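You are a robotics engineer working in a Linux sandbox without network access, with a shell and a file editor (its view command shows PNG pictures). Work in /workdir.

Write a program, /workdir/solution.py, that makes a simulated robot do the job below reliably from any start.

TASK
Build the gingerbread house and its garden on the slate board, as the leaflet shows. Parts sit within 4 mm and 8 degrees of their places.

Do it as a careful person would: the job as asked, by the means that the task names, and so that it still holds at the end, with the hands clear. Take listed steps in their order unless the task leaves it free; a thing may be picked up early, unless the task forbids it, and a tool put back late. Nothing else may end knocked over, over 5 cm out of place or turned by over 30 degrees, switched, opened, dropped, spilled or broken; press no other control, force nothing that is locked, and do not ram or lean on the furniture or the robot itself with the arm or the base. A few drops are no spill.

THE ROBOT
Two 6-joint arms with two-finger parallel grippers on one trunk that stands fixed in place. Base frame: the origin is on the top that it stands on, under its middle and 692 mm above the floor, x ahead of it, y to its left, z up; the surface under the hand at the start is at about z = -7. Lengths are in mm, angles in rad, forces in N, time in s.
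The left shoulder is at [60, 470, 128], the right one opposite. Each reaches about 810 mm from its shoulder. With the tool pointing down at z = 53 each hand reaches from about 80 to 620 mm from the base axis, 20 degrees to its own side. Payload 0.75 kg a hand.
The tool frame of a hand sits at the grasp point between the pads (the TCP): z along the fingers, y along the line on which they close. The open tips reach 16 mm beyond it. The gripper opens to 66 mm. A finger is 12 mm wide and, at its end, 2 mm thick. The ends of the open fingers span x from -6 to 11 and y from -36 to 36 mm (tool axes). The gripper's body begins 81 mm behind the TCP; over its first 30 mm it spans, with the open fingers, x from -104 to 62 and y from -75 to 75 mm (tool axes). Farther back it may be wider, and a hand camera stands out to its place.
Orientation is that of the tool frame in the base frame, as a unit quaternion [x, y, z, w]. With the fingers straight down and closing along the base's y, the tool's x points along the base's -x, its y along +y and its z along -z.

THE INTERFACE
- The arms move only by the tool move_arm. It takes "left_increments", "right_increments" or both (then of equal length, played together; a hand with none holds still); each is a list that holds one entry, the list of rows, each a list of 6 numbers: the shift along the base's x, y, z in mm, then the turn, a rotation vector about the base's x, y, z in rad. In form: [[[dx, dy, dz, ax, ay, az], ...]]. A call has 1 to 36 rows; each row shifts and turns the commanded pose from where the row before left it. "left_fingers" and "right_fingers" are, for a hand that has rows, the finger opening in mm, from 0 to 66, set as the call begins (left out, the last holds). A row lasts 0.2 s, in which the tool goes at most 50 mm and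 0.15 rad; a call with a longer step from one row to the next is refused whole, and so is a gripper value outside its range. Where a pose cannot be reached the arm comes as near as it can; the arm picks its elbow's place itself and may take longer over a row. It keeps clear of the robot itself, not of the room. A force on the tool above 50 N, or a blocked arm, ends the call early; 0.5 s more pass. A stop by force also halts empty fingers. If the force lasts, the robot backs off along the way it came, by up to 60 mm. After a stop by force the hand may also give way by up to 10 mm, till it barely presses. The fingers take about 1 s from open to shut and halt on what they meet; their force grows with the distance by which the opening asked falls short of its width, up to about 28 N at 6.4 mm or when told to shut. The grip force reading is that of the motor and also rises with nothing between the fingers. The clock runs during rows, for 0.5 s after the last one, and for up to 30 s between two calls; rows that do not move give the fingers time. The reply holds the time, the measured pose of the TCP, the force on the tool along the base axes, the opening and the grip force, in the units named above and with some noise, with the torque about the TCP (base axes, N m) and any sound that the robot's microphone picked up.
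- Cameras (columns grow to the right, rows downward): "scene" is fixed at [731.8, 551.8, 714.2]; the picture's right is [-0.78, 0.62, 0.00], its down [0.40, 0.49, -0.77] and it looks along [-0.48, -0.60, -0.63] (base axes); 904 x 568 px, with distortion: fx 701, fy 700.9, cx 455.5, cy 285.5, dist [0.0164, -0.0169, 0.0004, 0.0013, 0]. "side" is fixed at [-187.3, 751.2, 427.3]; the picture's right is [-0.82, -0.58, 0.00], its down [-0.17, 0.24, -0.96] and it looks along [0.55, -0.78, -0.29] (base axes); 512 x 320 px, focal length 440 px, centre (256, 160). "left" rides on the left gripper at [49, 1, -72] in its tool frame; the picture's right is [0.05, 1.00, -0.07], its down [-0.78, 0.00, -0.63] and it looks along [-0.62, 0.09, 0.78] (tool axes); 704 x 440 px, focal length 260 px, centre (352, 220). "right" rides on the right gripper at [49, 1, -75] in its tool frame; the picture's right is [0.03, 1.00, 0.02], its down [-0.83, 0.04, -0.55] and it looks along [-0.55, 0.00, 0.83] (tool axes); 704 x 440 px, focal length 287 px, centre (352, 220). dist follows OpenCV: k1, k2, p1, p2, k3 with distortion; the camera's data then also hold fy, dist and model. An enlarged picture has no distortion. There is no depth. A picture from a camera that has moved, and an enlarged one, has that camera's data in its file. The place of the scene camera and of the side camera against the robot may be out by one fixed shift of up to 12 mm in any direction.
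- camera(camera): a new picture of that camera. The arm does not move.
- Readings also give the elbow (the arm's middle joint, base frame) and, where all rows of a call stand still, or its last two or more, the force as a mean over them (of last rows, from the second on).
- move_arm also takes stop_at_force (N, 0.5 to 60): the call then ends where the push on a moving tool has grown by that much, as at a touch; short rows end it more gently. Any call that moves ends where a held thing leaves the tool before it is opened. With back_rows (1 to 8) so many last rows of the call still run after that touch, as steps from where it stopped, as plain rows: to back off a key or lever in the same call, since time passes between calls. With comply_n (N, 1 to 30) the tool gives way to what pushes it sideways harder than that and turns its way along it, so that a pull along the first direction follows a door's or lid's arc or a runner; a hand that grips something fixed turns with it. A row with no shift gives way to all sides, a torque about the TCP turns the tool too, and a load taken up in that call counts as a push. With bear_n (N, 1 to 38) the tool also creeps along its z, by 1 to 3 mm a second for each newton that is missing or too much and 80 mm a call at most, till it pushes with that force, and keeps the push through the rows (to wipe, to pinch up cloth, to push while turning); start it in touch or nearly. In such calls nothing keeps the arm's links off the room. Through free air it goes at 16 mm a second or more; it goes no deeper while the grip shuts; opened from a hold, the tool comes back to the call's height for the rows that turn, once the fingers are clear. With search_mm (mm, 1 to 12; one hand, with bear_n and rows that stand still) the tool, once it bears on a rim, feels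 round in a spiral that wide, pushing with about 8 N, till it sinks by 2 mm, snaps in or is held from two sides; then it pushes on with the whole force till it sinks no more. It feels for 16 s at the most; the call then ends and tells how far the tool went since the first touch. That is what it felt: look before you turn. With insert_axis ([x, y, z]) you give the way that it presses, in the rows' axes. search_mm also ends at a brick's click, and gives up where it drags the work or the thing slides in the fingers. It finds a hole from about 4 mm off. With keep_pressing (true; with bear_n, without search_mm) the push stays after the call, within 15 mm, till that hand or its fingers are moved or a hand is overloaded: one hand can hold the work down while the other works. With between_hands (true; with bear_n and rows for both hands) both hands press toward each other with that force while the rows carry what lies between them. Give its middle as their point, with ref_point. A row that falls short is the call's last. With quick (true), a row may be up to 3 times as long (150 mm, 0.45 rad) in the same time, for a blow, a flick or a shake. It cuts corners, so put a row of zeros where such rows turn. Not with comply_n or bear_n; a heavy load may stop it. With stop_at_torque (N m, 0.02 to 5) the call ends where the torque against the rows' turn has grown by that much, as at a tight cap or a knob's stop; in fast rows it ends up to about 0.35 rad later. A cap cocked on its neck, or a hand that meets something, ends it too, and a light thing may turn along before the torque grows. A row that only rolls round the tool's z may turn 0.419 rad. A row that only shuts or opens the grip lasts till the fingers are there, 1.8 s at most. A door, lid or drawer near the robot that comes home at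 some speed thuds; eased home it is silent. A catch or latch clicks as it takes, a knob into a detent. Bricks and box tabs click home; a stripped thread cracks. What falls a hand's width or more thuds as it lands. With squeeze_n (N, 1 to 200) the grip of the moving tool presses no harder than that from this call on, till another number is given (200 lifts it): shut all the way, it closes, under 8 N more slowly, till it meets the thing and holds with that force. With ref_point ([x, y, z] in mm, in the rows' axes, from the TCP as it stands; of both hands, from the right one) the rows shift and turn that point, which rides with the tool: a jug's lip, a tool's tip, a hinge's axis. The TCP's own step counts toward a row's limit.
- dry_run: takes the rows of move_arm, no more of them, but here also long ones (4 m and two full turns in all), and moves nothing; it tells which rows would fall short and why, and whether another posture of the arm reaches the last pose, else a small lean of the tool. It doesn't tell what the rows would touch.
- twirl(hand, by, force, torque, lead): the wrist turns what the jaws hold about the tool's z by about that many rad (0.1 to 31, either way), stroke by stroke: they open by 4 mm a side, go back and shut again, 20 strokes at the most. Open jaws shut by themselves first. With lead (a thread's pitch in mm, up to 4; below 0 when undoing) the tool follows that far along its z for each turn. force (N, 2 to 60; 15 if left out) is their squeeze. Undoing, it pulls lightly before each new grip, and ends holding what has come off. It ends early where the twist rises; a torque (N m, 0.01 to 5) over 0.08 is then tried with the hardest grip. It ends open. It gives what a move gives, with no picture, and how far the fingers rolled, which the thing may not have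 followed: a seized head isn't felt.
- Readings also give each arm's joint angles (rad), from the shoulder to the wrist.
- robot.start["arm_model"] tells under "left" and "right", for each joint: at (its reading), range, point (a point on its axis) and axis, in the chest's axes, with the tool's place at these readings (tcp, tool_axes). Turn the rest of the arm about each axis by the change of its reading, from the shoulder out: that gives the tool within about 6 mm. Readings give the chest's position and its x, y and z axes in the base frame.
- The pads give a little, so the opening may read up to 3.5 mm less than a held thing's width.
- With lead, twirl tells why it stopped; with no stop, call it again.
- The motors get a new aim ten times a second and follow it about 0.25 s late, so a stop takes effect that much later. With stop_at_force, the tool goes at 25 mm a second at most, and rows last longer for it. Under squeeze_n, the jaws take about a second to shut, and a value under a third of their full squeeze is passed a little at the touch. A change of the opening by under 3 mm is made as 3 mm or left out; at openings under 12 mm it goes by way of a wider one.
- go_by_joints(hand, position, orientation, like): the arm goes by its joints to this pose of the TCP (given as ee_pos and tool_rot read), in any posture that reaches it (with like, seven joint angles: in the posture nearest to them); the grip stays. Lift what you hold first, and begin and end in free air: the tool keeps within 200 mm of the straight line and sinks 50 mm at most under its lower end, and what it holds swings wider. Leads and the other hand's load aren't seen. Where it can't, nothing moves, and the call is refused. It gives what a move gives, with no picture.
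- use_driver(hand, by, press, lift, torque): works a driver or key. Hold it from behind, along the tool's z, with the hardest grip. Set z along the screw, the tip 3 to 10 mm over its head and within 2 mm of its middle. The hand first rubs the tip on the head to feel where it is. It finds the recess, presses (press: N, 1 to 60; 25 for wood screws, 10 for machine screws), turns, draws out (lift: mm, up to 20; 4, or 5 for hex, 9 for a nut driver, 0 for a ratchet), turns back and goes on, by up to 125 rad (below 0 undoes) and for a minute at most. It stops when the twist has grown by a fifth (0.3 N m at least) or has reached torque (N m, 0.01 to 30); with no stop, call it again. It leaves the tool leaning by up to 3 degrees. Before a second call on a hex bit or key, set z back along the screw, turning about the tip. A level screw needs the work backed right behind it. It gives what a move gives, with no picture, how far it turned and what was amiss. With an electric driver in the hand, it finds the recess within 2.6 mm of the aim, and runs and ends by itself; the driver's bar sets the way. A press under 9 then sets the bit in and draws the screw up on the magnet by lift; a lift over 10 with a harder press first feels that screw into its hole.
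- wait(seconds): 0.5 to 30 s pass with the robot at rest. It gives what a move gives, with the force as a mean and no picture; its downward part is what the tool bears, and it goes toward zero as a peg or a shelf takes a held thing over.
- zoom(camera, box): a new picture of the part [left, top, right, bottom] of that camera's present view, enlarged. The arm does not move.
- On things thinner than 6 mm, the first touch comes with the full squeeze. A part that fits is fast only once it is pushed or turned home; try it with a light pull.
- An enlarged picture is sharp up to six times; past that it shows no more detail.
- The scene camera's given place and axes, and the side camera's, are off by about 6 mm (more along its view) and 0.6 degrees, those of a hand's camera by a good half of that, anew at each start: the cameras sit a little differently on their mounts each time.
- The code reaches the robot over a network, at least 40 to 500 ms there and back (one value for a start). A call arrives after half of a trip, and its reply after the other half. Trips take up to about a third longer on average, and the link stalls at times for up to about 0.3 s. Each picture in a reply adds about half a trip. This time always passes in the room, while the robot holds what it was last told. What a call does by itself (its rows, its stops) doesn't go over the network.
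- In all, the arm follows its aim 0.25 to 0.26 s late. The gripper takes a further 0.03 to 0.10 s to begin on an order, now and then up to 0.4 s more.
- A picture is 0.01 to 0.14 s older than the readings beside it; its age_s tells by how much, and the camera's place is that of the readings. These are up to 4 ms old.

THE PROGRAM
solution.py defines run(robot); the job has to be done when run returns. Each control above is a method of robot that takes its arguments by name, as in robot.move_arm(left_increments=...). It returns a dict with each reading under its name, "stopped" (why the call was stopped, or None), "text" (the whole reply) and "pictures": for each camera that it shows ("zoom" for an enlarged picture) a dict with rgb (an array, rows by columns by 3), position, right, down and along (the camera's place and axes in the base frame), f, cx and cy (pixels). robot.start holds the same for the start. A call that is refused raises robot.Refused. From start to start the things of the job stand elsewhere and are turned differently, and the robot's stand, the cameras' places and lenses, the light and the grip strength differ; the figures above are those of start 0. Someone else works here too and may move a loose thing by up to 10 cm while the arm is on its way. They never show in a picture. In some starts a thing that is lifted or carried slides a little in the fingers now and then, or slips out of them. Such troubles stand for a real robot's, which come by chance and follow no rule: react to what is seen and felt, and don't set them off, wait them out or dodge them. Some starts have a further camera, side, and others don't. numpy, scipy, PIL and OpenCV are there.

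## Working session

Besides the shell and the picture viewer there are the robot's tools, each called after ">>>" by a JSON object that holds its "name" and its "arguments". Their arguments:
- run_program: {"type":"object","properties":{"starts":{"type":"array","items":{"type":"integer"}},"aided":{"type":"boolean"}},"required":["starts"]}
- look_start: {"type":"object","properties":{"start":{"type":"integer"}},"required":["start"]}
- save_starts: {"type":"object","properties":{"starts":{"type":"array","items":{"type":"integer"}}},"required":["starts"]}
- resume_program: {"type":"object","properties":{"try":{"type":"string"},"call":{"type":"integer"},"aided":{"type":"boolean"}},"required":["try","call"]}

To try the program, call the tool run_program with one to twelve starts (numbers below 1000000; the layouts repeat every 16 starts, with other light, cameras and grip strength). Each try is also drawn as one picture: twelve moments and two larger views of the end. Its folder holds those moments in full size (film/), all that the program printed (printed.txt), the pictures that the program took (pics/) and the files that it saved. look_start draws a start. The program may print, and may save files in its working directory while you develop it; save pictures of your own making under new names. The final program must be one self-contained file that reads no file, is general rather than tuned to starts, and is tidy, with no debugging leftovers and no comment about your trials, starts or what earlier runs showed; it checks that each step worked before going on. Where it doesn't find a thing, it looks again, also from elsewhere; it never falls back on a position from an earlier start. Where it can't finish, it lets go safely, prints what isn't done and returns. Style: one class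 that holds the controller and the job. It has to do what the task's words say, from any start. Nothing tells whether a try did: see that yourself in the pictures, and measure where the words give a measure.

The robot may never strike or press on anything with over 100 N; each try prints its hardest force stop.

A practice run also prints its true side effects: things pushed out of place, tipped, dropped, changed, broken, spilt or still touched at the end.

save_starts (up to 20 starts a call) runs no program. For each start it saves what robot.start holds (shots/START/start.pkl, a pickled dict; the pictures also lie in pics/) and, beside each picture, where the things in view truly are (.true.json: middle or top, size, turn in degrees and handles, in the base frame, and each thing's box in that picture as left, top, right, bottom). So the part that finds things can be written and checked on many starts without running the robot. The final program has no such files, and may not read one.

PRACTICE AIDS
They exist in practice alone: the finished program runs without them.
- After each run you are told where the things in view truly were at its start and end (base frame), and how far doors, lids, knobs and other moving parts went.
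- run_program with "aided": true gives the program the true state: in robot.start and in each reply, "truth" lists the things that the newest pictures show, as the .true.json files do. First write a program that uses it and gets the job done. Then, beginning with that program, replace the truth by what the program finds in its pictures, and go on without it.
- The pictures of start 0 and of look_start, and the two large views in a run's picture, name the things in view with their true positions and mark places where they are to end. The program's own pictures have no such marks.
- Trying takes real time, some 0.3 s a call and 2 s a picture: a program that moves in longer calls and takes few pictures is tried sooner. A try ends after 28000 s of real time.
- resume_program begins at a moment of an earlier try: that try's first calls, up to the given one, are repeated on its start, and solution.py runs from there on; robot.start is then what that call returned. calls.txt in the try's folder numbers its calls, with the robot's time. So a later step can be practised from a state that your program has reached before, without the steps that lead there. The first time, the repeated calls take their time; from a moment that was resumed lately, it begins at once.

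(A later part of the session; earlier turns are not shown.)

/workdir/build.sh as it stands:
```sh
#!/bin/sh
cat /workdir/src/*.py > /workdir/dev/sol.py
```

```bash
cd /workdir && ls && head -50 solution.py && ./build.sh && wc -l dev/sol.py
```

```text
build.sh
dev
pics
runs
shots
solution.py
src
start0
tmp
import sys; sys.path.insert(0,'/workdir/dev')
import dbg
def run(robot): dbg.run(robot)
2284 dev/sol.py
```

>>> {"name": "run_program", "arguments": {"starts": [172,173,174,175,176,177,178,179,180,181], "aided": true}}

```text
start 172: the program ran to its end; ended at 856 s after 756 calls; force stops 0; side effects: none; picture: runs/033_start172/film.png
truly, at the start (base frame, mm): slate board middle [204.0, 60.0, 1.0], turned 178.0 degrees; gingerbread side wall middle [373.0, 277.0, 43.0], turned 106.0 degrees; gingerbread side wall middle [412.0, 288.0, 43.0], turned 106.0 degrees; gingerbread gable middle [528.0, 321.0, 69.0], turned 106.0 degrees; gingerbread gable middle [566.0, 331.0, 69.0], turned 106.0 degrees; gingerbread lower tree half middle [219.0, -159.0, 45.0], turned 97.0 degrees; gingerbread lower tree half middle [256.0, -155.0, 45.0], turned 97.0 degrees; gingerbread upper tree half middle [293.0, -150.0, 45.0], turned 97.0 degrees; gingerbread upper tree half middle [330.0, -146.0, 45.0], turned 97.0 degrees; gingerbread fence middle [108.0, -173.0, 24.0], turned 97.0 degrees; gingerbread fence middle [145.0, -168.0, 24.0], turned 97.0 degrees; gingerbread toadstool middle [182.0, -164.0, 28.0], turned 97.0 degrees; gingerbread roof panel middle [450.0, 299.0, 47.0], turned 106.0 degrees; gingerbread roof panel middle [489.0, 310.0, 47.0], turned 106.0 degrees; candy stick middle [201.0, -305.0, -2.0], turned 14.0 degrees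; wide biscuit rack middle [470.0, 304.0, 6.0], turned -74.0 degrees
truly, at the end (base frame, mm): slate board middle [204.0, 59.0, 1.0], turned 178.0 degrees; gingerbread side wall middle [158.0, 23.0, 39.0], turned 88.0 degrees; gingerbread side wall middle [248.0, 19.0, 39.0], turned 88.0 degrees; gingerbread gable middle [205.0, 69.0, 65.0], turned 178.0 degrees; gingerbread gable middle [202.0, -28.0, 65.0], turned 178.0 degrees; gingerbread lower tree half middle [309.0, 104.0, 41.0], turned 178.0 degrees; gingerbread lower tree half middle [104.0, 111.0, 41.0], turned 178.0 degrees; gingerbread upper tree half middle [104.0, 111.0, 41.0], turned 88.0 degrees; gingerbread upper tree half middle [309.0, 104.0, 41.0], turned 88.0 degrees; gingerbread fence middle [272.0, 157.0, 21.0], turned 178.0 degrees; gingerbread fence middle [145.0, 162.0, 21.0], turned 178.0 degrees; gingerbread toadstool middle [246.0, 115.0, 24.0], turned 178.0 degrees; gingerbread roof panel middle [236.0, 21.0, 101.0], turned 88.0 degrees; gingerbread roof panel middle [172.0, 21.0, 100.0], turned 88.0 degrees; candy stick middle [204.0, 22.0, 134.0], turned 88.0 degrees; stick rest middle [160.0, -270.0, 6.0], turned -69.0 degrees
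756 All parts are in their places.
real 1110 cpu 100 open 0

start 173: the program ran to its end; ended at 487 s after 396 calls; force stops 0; side effects: ginger tree is still touched; ginger twig is still touched; picture: runs/033_start173/film.png
truly, at the start (base frame, mm): slate board middle [221.0, 67.0, 1.0], turned -173.0 degrees; gingerbread side wall middle [281.0, 387.0, 46.0], turned 79.0 degrees; gingerbread side wall middle [366.0, 371.0, 46.0], turned -101.0 degrees; gingerbread gable middle [451.0, 355.0, 74.0], turned 79.0 degrees; gingerbread gable middle [494.0, 347.0, 74.0], turned 79.0 degrees; gingerbread lower tree half middle [556.0, -201.0, 48.0], turned -79.0 degrees; gingerbread lower tree half middle [516.0, -209.0, 48.0], turned 101.0 degrees; gingerbread upper tree half middle [476.0, -217.0, 48.0], turned 101.0 degrees; gingerbread upper tree half middle [437.0, -224.0, 48.0], turned -79.0 degrees; gingerbread fence middle [318.0, -247.0, 26.0], turned 101.0 degrees; gingerbread fence middle [358.0, -239.0, 26.0], turned 101.0 degrees; gingerbread toadstool middle [397.0, -232.0, 29.0], turned 101.0 degrees; gingerbread roof panel middle [323.0, 379.0, 50.0], turned -101.0 degrees; gingerbread roof panel middle [408.0, 363.0, 50.0], turned 79.0 degrees; candy stick middle [218.0, -89.0, 3.0], turned -138.0 degrees; narrow biscuit rack middle [437.0, -224.0, 6.0], turned -79.0 degrees
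truly, at the end (base frame, mm): slate board middle [221.0, 67.0, 1.0], turned -173.0 degrees; gingerbread side wall middle [281.0, 387.0, 46.0], turned 79.0 degrees; gingerbread side wall middle [366.0, 371.0, 46.0], turned -101.0 degrees; gingerbread gable middle [451.0, 355.0, 74.0], turned 79.0 degrees; gingerbread gable middle [494.0, 347.0, 74.0], turned 79.0 degrees; gingerbread lower tree half middle [324.0, 133.0, 44.0], turned -172.0 degrees; gingerbread lower tree half middle [104.0, 103.0, 107.0], turned 6.0 degrees; gingerbread upper tree half middle [477.0, -217.0, 48.0], turned 101.0 degrees; gingerbread upper tree half middle [105.0, 105.0, 153.0], turned -84.0 degrees; gingerbread fence middle [275.0, 184.0, 22.0], turned -173.0 degrees; gingerbread fence middle [139.0, 166.0, 22.0], turned -173.0 degrees; gingerbread toadstool middle [256.0, 135.0, 25.0], turned -173.0 degrees; gingerbread roof panel middle [323.0, 379.0, 50.0], turned -101.0 degrees; gingerbread roof panel middle [408.0, 363.0, 50.0], turned 79.0 degrees; candy stick middle [218.0, -89.0, 3.0], turned -138.0 degrees; wide biscuit rack middle [387.0, 367.0, 6.0], turned -101.0 degrees
214 an arm was stopped: out of reach
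215 an arm was stopped: out of reach
216 an arm was stopped: out of reach
217 an arm was stopped: out of reach
344 the upper tree half did not go in
362 a part that was in its place has shifted
396 the lower tree half has left its place
KeyError('too many troubles')
real 646 cpu 68 open 10

start 174: the program ran to its end; ended at 917 s after 818 calls; force stops 0; side effects: none; picture: runs/033_start174/film.png
truly, at the start (base frame, mm): slate board middle [249.0, 94.0, 2.0], turned -111.0 degrees; gingerbread side wall middle [243.0, 419.0, 47.0], turned 97.0 degrees; gingerbread side wall middle [286.0, 424.0, 47.0], turned 97.0 degrees; gingerbread gable middle [416.0, 441.0, 75.0], turned 97.0 degrees; gingerbread gable middle [373.0, 436.0, 75.0], turned -83.0 degrees; gingerbread lower tree half middle [376.0, -192.0, 49.0], turned 102.0 degrees; gingerbread lower tree half middle [297.0, -209.0, 49.0], turned -78.0 degrees; gingerbread upper tree half middle [336.0, -201.0, 49.0], turned -78.0 degrees; gingerbread upper tree half middle [416.0, -184.0, 49.0], turned 102.0 degrees; gingerbread fence middle [177.0, -235.0, 27.0], turned 102.0 degrees; gingerbread fence middle [217.0, -227.0, 27.0], turned 102.0 degrees; gingerbread toadstool middle [257.0, -218.0, 30.0], turned 102.0 degrees; gingerbread roof panel middle [330.0, 430.0, 51.0], turned -83.0 degrees; gingerbread roof panel middle [460.0, 447.0, 51.0], turned -83.0 degrees; candy stick middle [319.0, -379.0, -2.0], turned 6.0 degrees; wide biscuit rack middle [351.0, 433.0, 7.0], turned -83.0 degrees
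truly, at the end (base frame, mm): slate board middle [250.0, 97.0, 2.0], turned -111.0 degrees; gingerbread side wall middle [270.0, 37.0, 43.0], turned -21.0 degrees; gingerbread side wall middle [305.0, 128.0, 43.0], turned -21.0 degrees; gingerbread gable middle [238.0, 101.0, 71.0], turned -111.0 degrees; gingerbread gable middle [337.0, 63.0, 71.0], turned 69.0 degrees; gingerbread lower tree half middle [160.0, 11.0, 45.0], turned 69.0 degrees; gingerbread lower tree half middle [241.0, 219.0, 45.0], turned -111.0 degrees; gingerbread upper tree half middle [160.0, 11.0, 45.0], turned -21.0 degrees; gingerbread upper tree half middle [241.0, 220.0, 45.0], turned 159.0 degrees; gingerbread fence middle [123.0, 72.0, 23.0], turned -111.0 degrees; gingerbread fence middle [172.0, 200.0, 23.0], turned 69.0 degrees; gingerbread toadstool middle [207.0, 159.0, 26.0], turned 68.0 degrees; gingerbread roof panel middle [274.0, 50.0, 110.0], turned -21.0 degrees; gingerbread roof panel middle [301.0, 114.0, 110.0], turned -21.0 degrees; candy stick middle [288.0, 82.0, 147.0], turned -21.0 degrees; stick rest middle [364.0, -321.0, 4.0], turned -89.0 degrees
702 the candy stick has been moved
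818 All parts are in their places.
real 1215 cpu 113 open 0

start 175: the program ran to its end; ended at 1344 s after 1013 calls; force stops 0; side effects: none; picture: runs/033_start175/film.png
truly, at the start (base frame, mm): slate board middle [318.0, 66.0, 0.0], turned -6.0 degrees; gingerbread side wall middle [403.0, 369.0, 46.0], turned 106.0 degrees; gingerbread side wall middle [445.0, 381.0, 46.0], turned 106.0 degrees; gingerbread gable middle [488.0, 393.0, 74.0], turned 106.0 degrees; gingerbread gable middle [530.0, 405.0, 74.0], turned 106.0 degrees; gingerbread lower tree half middle [379.0, -215.0, 48.0], turned -84.0 degrees; gingerbread lower tree half middle [339.0, -220.0, 48.0], turned -84.0 degrees; gingerbread upper tree half middle [298.0, -224.0, 48.0], turned -84.0 degrees; gingerbread upper tree half middle [257.0, -229.0, 48.0], turned -84.0 degrees; gingerbread fence middle [135.0, -243.0, 25.0], turned 96.0 degrees; gingerbread fence middle [176.0, -238.0, 25.0], turned 96.0 degrees; gingerbread toadstool middle [217.0, -233.0, 29.0], turned 97.0 degrees; gingerbread roof panel middle [318.0, 345.0, 50.0], turned 106.0 degrees; gingerbread roof panel middle [361.0, 357.0, 50.0], turned 106.0 degrees; candy stick middle [250.0, -454.0, -3.0], turned 31.0 degrees; narrow biscuit rack middle [257.0, -229.0, 5.0], turned -84.0 degrees
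truly, at the end (base frame, mm): slate board middle [318.0, 66.0, 0.0], turned -6.0 degrees; gingerbread side wall middle [371.0, 102.0, 42.0], turned -96.0 degrees; gingerbread side wall middle [274.0, 113.0, 42.0], turned 84.0 degrees; gingerbread gable middle [328.0, 160.0, 70.0], turned 174.0 degrees; gingerbread gable middle [317.0, 55.0, 70.0], turned 174.0 degrees; gingerbread lower tree half middle [201.0, 25.0, 44.0], turned 174.0 degrees; gingerbread lower tree half middle [425.0, 2.0, 44.0], turned 174.0 degrees; gingerbread upper tree half middle [425.0, 3.0, 44.0], turned -96.0 degrees; gingerbread upper tree half middle [201.0, 26.0, 44.0], turned -96.0 degrees; gingerbread fence middle [376.0, -50.0, 21.0], turned 174.0 degrees; gingerbread fence middle [238.0, -36.0, 21.0], turned 174.0 degrees; gingerbread toadstool middle [270.0, 8.0, 25.0], turned 174.0 degrees; gingerbread roof panel middle [393.0, 327.0, 23.0], turned 94.0 degrees; gingerbread roof panel middle [357.0, 103.0, 109.0], turned 84.0 degrees; candy stick middle [250.0, -454.0, -3.0], turned 31.0 degrees; wide biscuit rack middle [423.0, 375.0, 5.0], turned -74.0 degrees
633 an arm was stopped: stopped in row 6 (left hand): the held t
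698 no roof panel can be got at
761 no roof panel can be got at
824 no roof panel can be got at
887 no roof panel can be got at
950 no roof panel can be got at
1013 no roof panel can be got at
KeyError('too many troubles')
real 1703 cpu 303 open 2

start 176: the program ran to its end; ended at 903 s after 774 calls; force stops 0; side effects: none; picture: runs/033_start176/film.png
truly, at the start (base frame, mm): slate board middle [302.0, -55.0, 2.0], turned -90.0 degrees; gingerbread side wall middle [154.0, 290.0, 45.0], turned 91.0 degrees; gingerbread side wall middle [278.0, 291.0, 45.0], turned -89.0 degrees; gingerbread gable middle [237.0, 291.0, 71.0], turned 91.0 degrees; gingerbread gable middle [361.0, 292.0, 71.0], turned 91.0 degrees; gingerbread lower tree half middle [415.0, -312.0, 47.0], turned 96.0 degrees; gingerbread lower tree half middle [454.0, -309.0, 47.0], turned -84.0 degrees; gingerbread upper tree half middle [339.0, -320.0, 47.0], turned 96.0 degrees; gingerbread upper tree half middle [377.0, -316.0, 47.0], turned -84.0 degrees; gingerbread fence middle [223.0, -331.0, 26.0], turned 96.0 degrees; gingerbread fence middle [262.0, -327.0, 26.0], turned 96.0 degrees; gingerbread toadstool middle [300.0, -324.0, 29.0], turned 96.0 degrees; gingerbread roof panel middle [195.0, 290.0, 49.0], turned 91.0 degrees; gingerbread roof panel middle [319.0, 292.0, 49.0], turned -89.0 degrees; candy stick middle [173.0, -188.0, 7.0], turned -158.0 degrees; narrow biscuit rack middle [339.0, -320.0, 6.0], turned -84.0 degrees
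truly, at the end (base frame, mm): slate board middle [302.0, -55.0, 2.0], turned -91.0 degrees; gingerbread side wall middle [341.0, -9.0, 41.0], turned 0.0 degrees; gingerbread side wall middle [340.0, -102.0, 41.0], turned 180.0 degrees; gingerbread gable middle [390.0, -56.0, 68.0], turned 90.0 degrees; gingerbread gable middle [290.0, -55.0, 68.0], turned 90.0 degrees; gingerbread lower tree half middle [253.0, 51.0, 43.0], turned 90.0 degrees; gingerbread lower tree half middle [251.0, -160.0, 43.0], turned 90.0 degrees; gingerbread upper tree half middle [252.0, 51.0, 43.0], turned 180.0 degrees; gingerbread upper tree half middle [251.0, -161.0, 43.0], turned 179.0 degrees; gingerbread fence middle [199.0, 12.0, 22.0], turned -90.0 degrees; gingerbread fence middle [198.0, -120.0, 22.0], turned 89.0 degrees; gingerbread toadstool middle [243.0, -14.0, 25.0], turned 89.0 degrees; gingerbread roof panel middle [341.0, -22.0, 104.0], turned 0.0 degrees; gingerbread roof panel middle [341.0, -88.0, 104.0], turned 0.0 degrees; candy stick middle [343.0, -55.0, 139.0], turned 0.0 degrees; wide biscuit rack middle [257.0, 291.0, 6.0], turned -89.0 degrees
459 the side wall has been moved
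774 All parts are in their places.
real 1155 cpu 96 open 0

start 177: the program ran to its end; ended at 1081 s after 887 calls; force stops 0; side effects: ginger stick is still touched; picture: runs/033_start177/film.png
truly, at the start (base frame, mm): slate board middle [323.0, 74.0, 3.0], turned -96.0 degrees; gingerbread side wall middle [269.0, 426.0, 49.0], turned 109.0 degrees; gingerbread side wall middle [312.0, 440.0, 49.0], turned 109.0 degrees; gingerbread gable middle [439.0, 483.0, 78.0], turned 109.0 degrees; gingerbread gable middle [482.0, 497.0, 78.0], turned 109.0 degrees; gingerbread lower tree half middle [304.0, -214.0, 51.0], turned 94.0 degrees; gingerbread lower tree half middle [387.0, -208.0, 51.0], turned -86.0 degrees; gingerbread upper tree half middle [346.0, -211.0, 51.0], turned -86.0 degrees; gingerbread upper tree half middle [429.0, -205.0, 51.0], turned 94.0 degrees; gingerbread fence middle [179.0, -223.0, 28.0], turned 94.0 degrees; gingerbread fence middle [221.0, -220.0, 28.0], turned 94.0 degrees; gingerbread toadstool middle [262.0, -217.0, 32.0], turned 94.0 degrees; gingerbread roof panel middle [354.0, 454.0, 53.0], turned 109.0 degrees; gingerbread roof panel middle [397.0, 468.0, 53.0], turned 109.0 degrees; candy stick middle [358.0, -346.0, -1.0], turned 20.0 degrees; narrow biscuit rack middle [304.0, -214.0, 7.0], turned -86.0 degrees
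truly, at the end (base frame, mm): slate board middle [323.0, 75.0, 3.0], turned -96.0 degrees; gingerbread side wall middle [370.0, 120.0, 45.0], turned -6.0 degrees; gingerbread side wall middle [360.0, 21.0, 45.0], turned -6.0 degrees; gingerbread gable middle [311.0, 76.0, 74.0], turned 84.0 degrees; gingerbread gable middle [419.0, 65.0, 74.0], turned -96.0 degrees; gingerbread lower tree half middle [257.0, -34.0, 47.0], turned 84.0 degrees; gingerbread lower tree half middle [281.0, 194.0, 47.0], turned -96.0 degrees; gingerbread upper tree half middle [281.0, 194.0, 47.0], turned -6.0 degrees; gingerbread upper tree half middle [257.0, -34.0, 47.0], turned -5.0 degrees; gingerbread fence middle [218.0, 156.0, 24.0], turned 84.0 degrees; gingerbread fence middle [203.0, 16.0, 24.0], turned 84.0 degrees; gingerbread toadstool middle [263.0, 126.0, 28.0], turned 83.0 degrees; gingerbread roof panel middle [368.0, 106.0, 114.0], turned 174.0 degrees; gingerbread roof panel middle [359.0, 35.0, 114.0], turned 174.0 degrees; candy stick middle [345.0, -324.0, 334.0], turned -178.0 degrees; stick rest middle [340.0, -295.0, 5.0], turned -84.0 degrees
692 the candy stick has been moved
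696 no candy stick can be got at
735 no candy stick can be got at
773 no candy stick can be got at
811 no candy stick can be got at
849 no candy stick can be got at
887 no candy stick can be got at
KeyError('too many troubles')
real 1414 cpu 165 open 1

start 178: the program ran to its end; ended at 940 s after 801 calls; force stops 0; side effects: none; picture: runs/033_start178/film.png
truly, at the start (base frame, mm): slate board middle [335.0, -97.0, 2.0], turned 159.0 degrees; gingerbread side wall middle [262.0, -391.0, 46.0], turned 92.0 degrees; gingerbread side wall middle [304.0, -389.0, 46.0], turned 91.0 degrees; gingerbread gable middle [346.0, -388.0, 73.0], turned 92.0 degrees; gingerbread gable middle [430.0, -385.0, 73.0], turned 92.0 degrees; gingerbread lower tree half middle [423.0, 180.0, 48.0], turned 103.0 degrees; gingerbread lower tree half middle [538.0, 205.0, 48.0], turned -77.0 degrees; gingerbread upper tree half middle [461.0, 188.0, 48.0], turned 103.0 degrees; gingerbread upper tree half middle [500.0, 197.0, 48.0], turned -77.0 degrees; gingerbread fence middle [308.0, 154.0, 26.0], turned 103.0 degrees; gingerbread fence middle [346.0, 163.0, 26.0], turned 103.0 degrees; gingerbread toadstool middle [385.0, 171.0, 30.0], turned 103.0 degrees; gingerbread roof panel middle [472.0, -384.0, 50.0], turned 92.0 degrees; gingerbread roof panel middle [388.0, -387.0, 50.0], turned 92.0 degrees; candy stick middle [64.0, -285.0, -1.0], turned 176.0 degrees; wide biscuit rack middle [367.0, -387.0, 7.0], turned -88.0 degrees
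truly, at the end (base frame, mm): slate board middle [335.0, -96.0, 2.0], turned 159.0 degrees; gingerbread side wall middle [365.0, -149.0, 42.0], turned -111.0 degrees; gingerbread side wall middle [277.0, -115.0, 42.0], turned -111.0 degrees; gingerbread gable middle [340.0, -84.0, 69.0], turned 159.0 degrees; gingerbread gable middle [303.0, -180.0, 69.0], turned -21.0 degrees; gingerbread lower tree half middle [253.0, -9.0, 44.0], turned 159.0 degrees; gingerbread lower tree half middle [454.0, -87.0, 44.0], turned -21.0 degrees; gingerbread upper tree half middle [252.0, -9.0, 44.0], turned 69.0 degrees; gingerbread upper tree half middle [454.0, -88.0, 44.0], turned -111.0 degrees; gingerbread fence middle [311.0, 27.0, 22.0], turned 159.0 degrees; gingerbread fence middle [435.0, -21.0, 22.0], turned -21.0 degrees; gingerbread toadstool middle [395.0, -54.0, 26.0], turned 159.0 degrees; gingerbread roof panel middle [353.0, -144.0, 106.0], turned 69.0 degrees; gingerbread roof panel middle [290.0, -120.0, 106.0], turned -111.0 degrees; candy stick middle [322.0, -131.0, 142.0], turned 69.0 degrees; wide biscuit rack middle [367.0, -387.0, 7.0], turned -88.0 degrees
458 no clear way for the right arm
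459 no clear way for the right arm
599 the gable stuck
801 All parts are in their places.
real 1231 cpu 109 open 0

start 179: the program ran to its end; ended at 904 s after 812 calls; force stops 0; side effects: none; picture: runs/033_start179/film.png
truly, at the start (base frame, mm): slate board middle [232.0, -8.0, 9.0], turned 91.0 degrees; gingerbread side wall middle [158.0, 234.0, 53.0], turned 117.0 degrees; gingerbread side wall middle [196.0, 253.0, 53.0], turned 117.0 degrees; gingerbread gable middle [308.0, 311.0, 80.0], turned 117.0 degrees; gingerbread gable middle [346.0, 330.0, 80.0], turned 117.0 degrees; gingerbread lower tree half middle [333.0, -259.0, 55.0], turned 96.0 degrees; gingerbread lower tree half middle [450.0, -246.0, 55.0], turned 96.0 degrees; gingerbread upper tree half middle [411.0, -250.0, 55.0], turned 96.0 degrees; gingerbread upper tree half middle [372.0, -255.0, 55.0], turned 96.0 degrees; gingerbread fence middle [216.0, -272.0, 33.0], turned 96.0 degrees; gingerbread fence middle [255.0, -268.0, 33.0], turned 96.0 degrees; gingerbread toadstool middle [294.0, -263.0, 36.0], turned 96.0 degrees; gingerbread roof panel middle [233.0, 272.0, 57.0], turned 117.0 degrees; gingerbread roof panel middle [271.0, 292.0, 57.0], turned 117.0 degrees; candy stick middle [278.0, -420.0, 6.0], turned 8.0 degrees; narrow biscuit rack middle [333.0, -259.0, 13.0], turned -84.0 degrees
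truly, at the end (base frame, mm): slate board middle [232.0, -8.0, 9.0], turned 91.0 degrees; gingerbread side wall middle [191.0, 39.0, 49.0], turned 1.0 degrees; gingerbread side wall middle [194.0, -56.0, 49.0], turned 2.0 degrees; gingerbread gable middle [243.0, -6.0, 76.0], turned 92.0 degrees; gingerbread gable middle [142.0, -9.0, 76.0], turned 92.0 degrees; gingerbread lower tree half middle [286.0, -114.0, 51.0], turned 91.0 degrees; gingerbread lower tree half middle [280.0, 101.0, 51.0], turned 92.0 degrees; gingerbread upper tree half middle [286.0, -114.0, 51.0], turned 1.0 degrees; gingerbread upper tree half middle [279.0, 102.0, 51.0], turned 2.0 degrees; gingerbread fence middle [336.0, 61.0, 29.0], turned -89.0 degrees; gingerbread fence middle [339.0, -72.0, 29.0], turned -89.0 degrees; gingerbread toadstool middle [295.0, -47.0, 33.0], turned 91.0 degrees; gingerbread roof panel middle [191.0, 25.0, 113.0], turned 2.0 degrees; gingerbread roof panel middle [194.0, -41.0, 113.0], turned -178.0 degrees; candy stick middle [194.0, -8.0, 149.0], turned -178.0 degrees; stick rest middle [296.0, -346.0, 13.0], turned -81.0 degrees
600 the gable did not go in
812 All parts are in their places.
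real 1231 cpu 97 open 0

start 180: the program ran to its end; ended at 938 s after 792 calls; force stops 0; side effects: none; picture: runs/033_start180/film.png
truly, at the start (base frame, mm): slate board middle [245.0, 96.0, 1.0], turned 98.0 degrees; gingerbread side wall middle [345.0, 401.0, 47.0], turned -73.0 degrees; gingerbread side wall middle [260.0, 376.0, 47.0], turned 107.0 degrees; gingerbread gable middle [387.0, 414.0, 75.0], turned 107.0 degrees; gingerbread gable middle [430.0, 426.0, 75.0], turned 107.0 degrees; gingerbread lower tree half middle [399.0, -222.0, 49.0], turned 89.0 degrees; gingerbread lower tree half middle [358.0, -221.0, 49.0], turned 89.0 degrees; gingerbread upper tree half middle [316.0, -220.0, 49.0], turned 89.0 degrees; gingerbread upper tree half middle [440.0, -222.0, 49.0], turned 89.0 degrees; gingerbread fence middle [193.0, -218.0, 26.0], turned 89.0 degrees; gingerbread fence middle [234.0, -219.0, 26.0], turned 89.0 degrees; gingerbread toadstool middle [275.0, -219.0, 30.0], turned 89.0 degrees; gingerbread roof panel middle [302.0, 388.0, 51.0], turned 107.0 degrees; gingerbread roof panel middle [217.0, 363.0, 51.0], turned -73.0 degrees; candy stick middle [216.0, -344.0, -3.0], turned -31.0 degrees; wide biscuit rack middle [323.0, 395.0, 5.0], turned -73.0 degrees
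truly, at the end (base frame, mm): slate board middle [245.0, 95.0, 1.0], turned 98.0 degrees; gingerbread side wall middle [210.0, 41.0, 43.0], turned -172.0 degrees; gingerbread side wall middle [197.0, 139.0, 43.0], turned -172.0 degrees; gingerbread gable middle [151.0, 83.0, 71.0], turned 98.0 degrees; gingerbread gable middle [257.0, 98.0, 71.0], turned 98.0 degrees; gingerbread lower tree half middle [283.0, 215.0, 45.0], turned 98.0 degrees; gingerbread lower tree half middle [314.0, -9.0, 45.0], turned 98.0 degrees; gingerbread upper tree half middle [282.0, 214.0, 45.0], turned -172.0 degrees; gingerbread upper tree half middle [314.0, -9.0, 45.0], turned 8.0 degrees; gingerbread fence middle [365.0, 41.0, 22.0], turned -82.0 degrees; gingerbread fence middle [346.0, 181.0, 22.0], turned 98.0 degrees; gingerbread toadstool middle [315.0, 61.0, 26.0], turned 98.0 degrees; gingerbread roof panel middle [209.0, 55.0, 110.0], turned -172.0 degrees; gingerbread roof panel middle [200.0, 126.0, 110.0], turned -172.0 degrees; candy stick middle [204.0, 90.0, 148.0], turned 8.0 degrees; wide biscuit rack middle [323.0, 395.0, 5.0], turned -73.0 degrees
792 All parts are in their places.
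real 1201 cpu 90 open 0

start 181: the program ran to its end; ended at 934 s after 802 calls; force stops 0; side effects: none; picture: runs/033_start181/film.png
truly, at the start (base frame, mm): slate board middle [301.0, -78.0, 4.0], turned -73.0 degrees; gingerbread side wall middle [129.0, 252.0, 48.0], turned 80.0 degrees; gingerbread side wall middle [170.0, 245.0, 48.0], turned 80.0 degrees; gingerbread gable middle [294.0, 223.0, 74.0], turned 80.0 degrees; gingerbread gable middle [335.0, 216.0, 74.0], turned 80.0 degrees; gingerbread lower tree half middle [350.0, -330.0, 50.0], turned 95.0 degrees; gingerbread lower tree half middle [466.0, -319.0, 50.0], turned -85.0 degrees; gingerbread upper tree half middle [428.0, -323.0, 50.0], turned 95.0 degrees; gingerbread upper tree half middle [389.0, -326.0, 50.0], turned -85.0 degrees; gingerbread fence middle [234.0, -340.0, 28.0], turned 95.0 degrees; gingerbread fence middle [273.0, -337.0, 28.0], turned 95.0 degrees; gingerbread toadstool middle [311.0, -316.0, 32.0], turned 95.0 degrees; gingerbread roof panel middle [211.0, 238.0, 52.0], turned 80.0 degrees; gingerbread roof panel middle [252.0, 231.0, 52.0], turned 80.0 degrees; candy stick middle [127.0, -272.0, 1.0], turned -8.0 degrees; narrow biscuit rack middle [350.0, -330.0, 9.0], turned -85.0 degrees
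truly, at the end (base frame, mm): slate board middle [301.0, -78.0, 4.0], turned -73.0 degrees; gingerbread side wall middle [324.0, -22.0, 44.0], turned 17.0 degrees; gingerbread side wall middle [351.0, -111.0, 44.0], turned 17.0 degrees; gingerbread gable middle [386.0, -51.0, 71.0], turned 107.0 degrees; gingerbread gable middle [289.0, -81.0, 71.0], turned 107.0 degrees; gingerbread lower tree half middle [284.0, -196.0, 46.0], turned 107.0 degrees; gingerbread lower tree half middle [221.0, 9.0, 46.0], turned 107.0 degrees; gingerbread upper tree half middle [284.0, -196.0, 46.0], turned 18.0 degrees; gingerbread upper tree half middle [221.0, 9.0, 46.0], turned 17.0 degrees; gingerbread fence middle [181.0, -45.0, 24.0], turned 107.0 degrees; gingerbread fence middle [220.0, -172.0, 24.0], turned 107.0 degrees; gingerbread toadstool middle [231.0, -57.0, 28.0], turned -72.0 degrees; gingerbread roof panel middle [327.0, -35.0, 108.0], turned 17.0 degrees; gingerbread roof panel middle [347.0, -98.0, 108.0], turned -163.0 degrees; candy stick middle [39.0, -330.0, 1.0], turned -5.0 degrees; hob cream bottle middle [381.0, -458.0, 110.0], turned 82.0 degrees
429 an arm was stopped: out of reach
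430 an arm was stopped: out of reach
686 the candy stick is not where it was
715 no candy stick can be got at
744 no candy stick can be got at
773 no candy stick can be got at
802 no candy stick can be got at
KeyError('too many troubles')
real 1205 cpu 148 open 1
```

```bash
cd /workdir && cat src/90_job.py
```

```text
    # ----------------------------------------------------------------------------------------- the job

    def grasp(self, arm, part, grip):
        """Takes hold of the part, where it is or from the other hand."""
        grips = self.grips(part.shape)

        def tool_at(back):
            return self.pose(part) @ grips.poses[grip] @ shift(-back * Z)

        if not self.examine(arm, self.outline_points(part), self.pose(part)[:3, 1], [[part]]):
            if not part.arm:
                self.lose(part)
            raise RuntimeError("the %s is not where it was" % part.kind)
        self.set_fingers(arm, grips.openings[grip])
        giver, holder, lift = part.arm, part.on, shift(self.lift_height(part) * Z)
        self.approach(arm, [tool_at(STANDOFF), tool_at(0), lift @ tool_at(0)], meeting=bool(giver))
        self.look([arm.name], self.outline_points(part), part)
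        company = [holder] + self.riders(holder) if holder else []
        if part.missed or not (self.seen(part) or self.seen(*company)) or self.miss(arm, tool_at(STANDOFF)) > 25:
            raise RuntimeError("the %s has been moved" % part.kind)
        self.steer(arm, tool_at(STANDOFF - 10))
        self.settle(arm, tool_at(STANDOFF - 12), (4, 2, 6))
        if part is self.candy or grips.edgewise[grip]:
            self.steer(arm, tool_at(12))
            self.settle(arm, tool_at(8), (2, 1.2, 1.5))
            if not self.lower(arm, tool_at, 6, -4.5 * grips.edgewise[grip]):
                self.steer(arm, self.tool(arm) @ shift(-Z), True)
        else:
            self.steer(arm, tool_at(8))
            self.settle(arm, tool_at(0), (2, 0.8, 1.5))
            if self.miss(arm, tool_at(0)) > 5:
                raise RuntimeError("the fingers did not get round the %s" % part.kind)
        self.set_fingers(arm, 0)
        if abs(arm.gap + 1 - grips.widths[grip]) > 3:
            self.withdraw(arm, part)
            raise RuntimeError("the fingers missed the %s" % part.kind)
        lifted = lift @ self.tool(arm)
        self.note_held(arm, part, grip, IN_HAND)
        if giver:
            self.withdraw(giver, part)
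        else:
            self.steer(arm, shift(6 * Z) @ self.tool(arm), True)
            self.steer(arm, lifted)
        if holder:
            self.loosen(holder.index, 3 * NUDGED)

    def note_held(self, arm, part, grip, play):
        """The fingers have squared the part up between them, and left it as it was in their plane."""
        grips = self.grips(part.shape)
        pads, spot = self.tool(arm) @ shift(PAD), grips.poses[grip] @ shift(PAD)
        slip = step_between(np.eye(4), inverse(pads) @ self.pose(part) @ spot)
        pose = pads @ twist(slip * (1, 0, 1, 0, 1, 0)) @ inverse(spot)
        self.put(part, pose, FALLEN if grips.edgewise[grip] else play, arm=arm, pivot=(inverse(pose) @ pads)[:3, 3])

    def note_placed(self, part, place):
        self.put(part, self.site(place), place.play, on=place.on)
        part.place, part.astray = place, False

    def miss(self, arm, tool):
        return length(step_between(self.tool(arm), tool)[:3])

    def withdraw(self, arm, part):
        self.set_fingers(arm, min(arm.gap + 8.5, WIDE))
        start = self.tool(arm)
        for back in (8, STANDOFF):
            self.steer(arm, self.retreat(start, back, part.place))

    def set_down(self, arm, place, end):
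        """Guides the held part into its place by sight, lets go of it there and looks how it sits."""
        part, watcher = arm.held, self.other(arm)
        groups = [[part], [place.on] + self.riders(place.on)] if place.on else [[part]]
        gates = [gate * self.scale - end[2, 3] for gate in place.gates] or [4]

        def tool_at(level):
            return shift(level * Z) @ self.site(place) @ end @ inverse(self.pose(part)) @ self.tool(arm)

        def height():
            return self.middle(part)[2] - carry(self.site(place) @ end, part.shape.middle * self.scale)[2]

        def scene():
            points = self.outline_points(part)
            return np.r_[points, carry(self.site(place) @ inverse(self.pose(part)), points)]

        def expect_at(level, leeway):
            if self.miss(arm, tool_at(level)) > leeway or joint_room(self.joints_for(arm, tool_at(0))) < -0.05:
                raise RuntimeError("the %s is not over its place" % part.kind)

        def check():
            self.loosen(part.index, IN_HAND[0] / 3)
            self.look(self.cameras, scene())
            if not all(self.seen(*group) for group in groups):
                raise RuntimeError("the %s or its place has moved" % part.kind)
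            expect_at(height(), 15)

        def passes(gate):
            if not self.lower(arm, tool_at, gate + 1, max(gate - 6, 1)):
                return False
            if gate > gates[-1]:
                check()
            return height() < gate - 1.5

        stages = [tool_at(level) for level in (gates[0] + 26, gates[0] / 2, 0)]
        arm.claim = self.approach(arm, stages + [self.retreat(stages[-1], STANDOFF, place)])
        if watcher.held:
            check()
        elif not self.examine(watcher, scene(), self.site(place)[:3, 1], groups, self.cameras):
            self.surveyed = self.seen(*groups[-1])
            raise RuntimeError("the %s and its place were not both seen" % part.kind)
        arm.claim = arm.claim[:0]
        expect_at(gates[0] + 26, 25)
        self.steer(arm, tool_at(gates[0] + 17))
        self.steer(arm, tool_at(gates[0] + 10))
        for gate, floor in zip(gates, [gate + 8 for gate in gates[1:]] + [3]):
            for attempt in range(4):
                self.steer(arm, tool_at(gate + 4), gate < gates[0])
                check()
                if (attempt or gate == gates[0]) and among(place, self.places) and self.doubtful():
                    raise RuntimeError("a part that was in its place has shifted")
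                self.settle(arm, tool_at(gate + 3), (1.5, 1, 2.5), gate < gates[0])
                expect_at(height(), 6)
                if passes(gate) or not place.gates:
                    break
                for thing in groups[-1]:
                    self.loosen(thing.index, thing.play[0] / 2 * self.seen(thing))
            else:
                raise RuntimeError("the %s did not go in" % part.kind)
            if gate - 8 > floor and not self.lower(arm, tool_at, gate - 6, floor, 2.5):
                raise RuntimeError("the %s stuck" % part.kind)
        for _ in range(3):
            self.lower(arm, tool_at, height(), 0)
            check()
            if height() < 1.5:
                break
        if height() > 3.5:
            raise RuntimeError("the %s did not go all the way down" % part.kind)
        self.note_placed(part, place)
        self.withdraw(arm, part)
        self.loosen(groups[-1][0].index, NUDGED)
        self.look(self.cameras, scene(), part)
        if self.in_place(part) and (part.shown < 40 or part.matched < 0.6):
            self.confirm(part)

    def carry_out(self, plan):
        """Takes a part from hand to hand and to its place. A grip that gives trouble is less liked from then on."""
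        part, grips = plan.part, self.grips(plan.part.shape)
        try:
            for arm, grip in plan.chain:
                if part.arm is self.other(arm):
                    self.travel(part.arm, self.meeting(part.arm, grips.poses[grip]))
                if part.arm is not arm:
                    self.grasp(arm, part, grip)
            self.set_down(arm, plan.place, plan.end)
        except RuntimeError:
            grips.costs[grip] += 0.4
            raise

    def open_places(self):
        filled = [part.place for part in self.parts if self.in_place(part)]
        return [place for place in self.places if not among(place, filled)]

    def due_places(self):
        """The open places of the leaflet's first step that isn't done."""
        waiting = self.open_places()
        return [place for place in waiting if place.step == waiting[0].step]

    def bare_spots(self, part):
        """Poses of the part on the bare table, the nearest first."""
        spots = twist(self.random.uniform((120, -480, 0, 0, 0, -np.pi), (480, 480, 0, 0, 0, np.pi), (300, 6)))
        spots = [spot for spot in shift(self.table * Z) @ spots
                 if self.room_at(carry(spot, part.shape.rim[:, :3])).min() > 45 and self.gap_around(part, spot) > 35]
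        return sorted(spots, key=lambda spot: length(spot[:3, 3] - self.middle(part)))

    def places_aside(self, part):
        """Where the part can be put out of the way: its slot in the rack, or for the candy the bare table."""
        if part is not self.candy:
            return [part.slot]
        return [Record(kind="table", on=None, pose=spot, gates=(), play=LYING) for spot in self.bare_spots(part)[:4]]

    def candy_hinders(self, place):
        """Whether the candy stick lies at another part's place, or takes up a hand when that place is due."""
        if place.kind == self.candy.kind or not self.knows(self.candy):
            return False
        points = carry(inverse(self.site(place)), self.outline_points(self.candy))
        return bool(self.candy.arm) or shape_distance(self.shapes[place.kind], points).min() < 20

    def wanted_moves(self):
        """Lists of (place, part) to choose the next move from, the most urgent list first."""
        due = self.due_places()
        if any(self.candy_hinders(place) for place in due):
            yield [(place, self.candy) for place in self.places_aside(self.candy)]
        free = [part for part in self.parts if self.knows(part) and not self.in_place(part)]
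        moves = [(place, part) for place in due for part in free if place.kind == part.kind]
        yield [(place, part) for place, part in moves if part.place is place]
        moves = [(place, part) for place, part in moves if not among(place, [other.place for other in free])]
        yield [(place, part) for place, part in moves if not part.on]
        yield [(place, part) for part in free if part.arm for place in self.places_aside(part)]
        yield moves

    def next_plan(self):
        for moves in self.wanted_moves():
            for self.room in self.rooms:
                plan = min((self.plan(*move) for move in moves), key=lambda plan: plan.cost, default=None)
                if plan and np.isfinite(plan.cost):
                    return plan
        self.room, self.surveyed = self.rooms[0], False
        raise RuntimeError("no %s can be got at" % self.due_places()[0].kind)

    def back_off(self):
        """Takes both hands clear of whatever they are at, and notes a part that has left the fingers."""
        for arm in self.arms:
            arm.claim = arm.claim[:0]
            if arm.held:
                self.set_fingers(arm, 0)
                if arm.gap < 2.5:
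                    self.lose(arm.held)
                else:
                    self.note_held(arm, arm.held, self.grip_on(arm.held), SLIPPED)
            if not arm.held and arm.gap < OPENING - 5:
                self.set_fingers(arm, OPENING)
        for arm in sorted(self.arms, key=lambda arm: bool(arm.held)) if self.rooms else ():
            start = self.tool(arm)
            for way in (6, 20, 45, 70, 95, 120):
                goal = shift(way * Z) @ start if arm.held else start @ shift(-way * Z)
                q = self.joints_for(arm, goal)
                here, there = self.clearance(arm, np.array([arm.q, q]))
                if here > 12 or there < min(here, 0) - 4 or joint_room(q) < -0.05:
                    break
                self.steer(arm, goal, way < 10)

    def advance(self):
        """Looks again at whatever is in doubt, and then makes the next move."""
        if not self.surveyed or (self.knows(self.candy) and self.candy.missed and not self.candy.on):
            self.survey()
        for part in self.doubtful():
            self.confirm(part)
        if self.open_places():
            self.reviewed = False
            self.carry_out(self.next_plan())
        elif not self.reviewed:
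            self.review()

    def attempt(self, action, *arguments):
        """Runs the action, and tells whether it went without trouble."""
        try:
            action(*arguments)
        except (RuntimeError, ValueError, self.robot.Refused) as trouble:
            print("Trouble: %s" % trouble)
            return False
        return True

    def build(self):
        """Works through the leaflet; after a trouble it backs off and goes on from what it then finds."""
        calm, patience = True, PATIENCE
        for _ in range(60):
            calm = (calm or self.attempt(self.back_off)) and self.attempt(self.advance)
            if not calm:
                patience -= 1 if self.surveyed else 3
            if patience <= 0 or (self.reviewed and not self.open_places() and not self.doubtful()):
                break
        if not calm:
            self.attempt(self.back_off)

    def put_aside(self, arm):
        """Sets the held part down out of the way, by sight."""
        plan = min((self.plan(place, arm.held) for place in self.places_aside(arm.held)), key=lambda plan: plan.cost)
        if np.isfinite(plan.cost):
            self.carry_out(plan)

    def let_go(self, arm):
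        """Sets the held part down on the bare table, by touch."""
        part = arm.held
        tools = np.array(self.bare_spots(part)) @ inverse(self.pose(part)) @ self.tool(arm)
        tool = tools[self.strain(arm, np.array([tools, shift(40 * Z) @ tools]), finger_balls(OPENING)).argmin()]
        self.approach(arm, [shift(40 * Z) @ tool, tool])
        self.lower(arm, lambda level: shift(level * Z) @ tool, 40, 0)
        self.remove(part)
        self.withdraw(arm, part)

    def park(self, arm):
        home = self.joints_for(arm, shift((260, 330 * arm.side, 310)) @ turn(1, np.pi))
        self.travel(arm, home, *self.high_postures(arm, 6))

    def finish(self):
        """Puts down whatever is still held, takes the hands clear of the work and tells what isn't done."""
        for action, arm in itertools.product((self.put_aside, self.let_go), self.arms):
            if arm.held and not self.attempt(action, arm):
                self.attempt(self.back_off)
        for arm in self.arms if self.rooms else ():
            self.attempt(self.park, arm)
        missing = [place.kind for place in self.open_places()]
        print("Not done: " + ", ".join(missing) if missing else "All parts are in their places.")


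def run(robot):
    builder = Builder(robot)
    builder.build()
    builder.finish()
```

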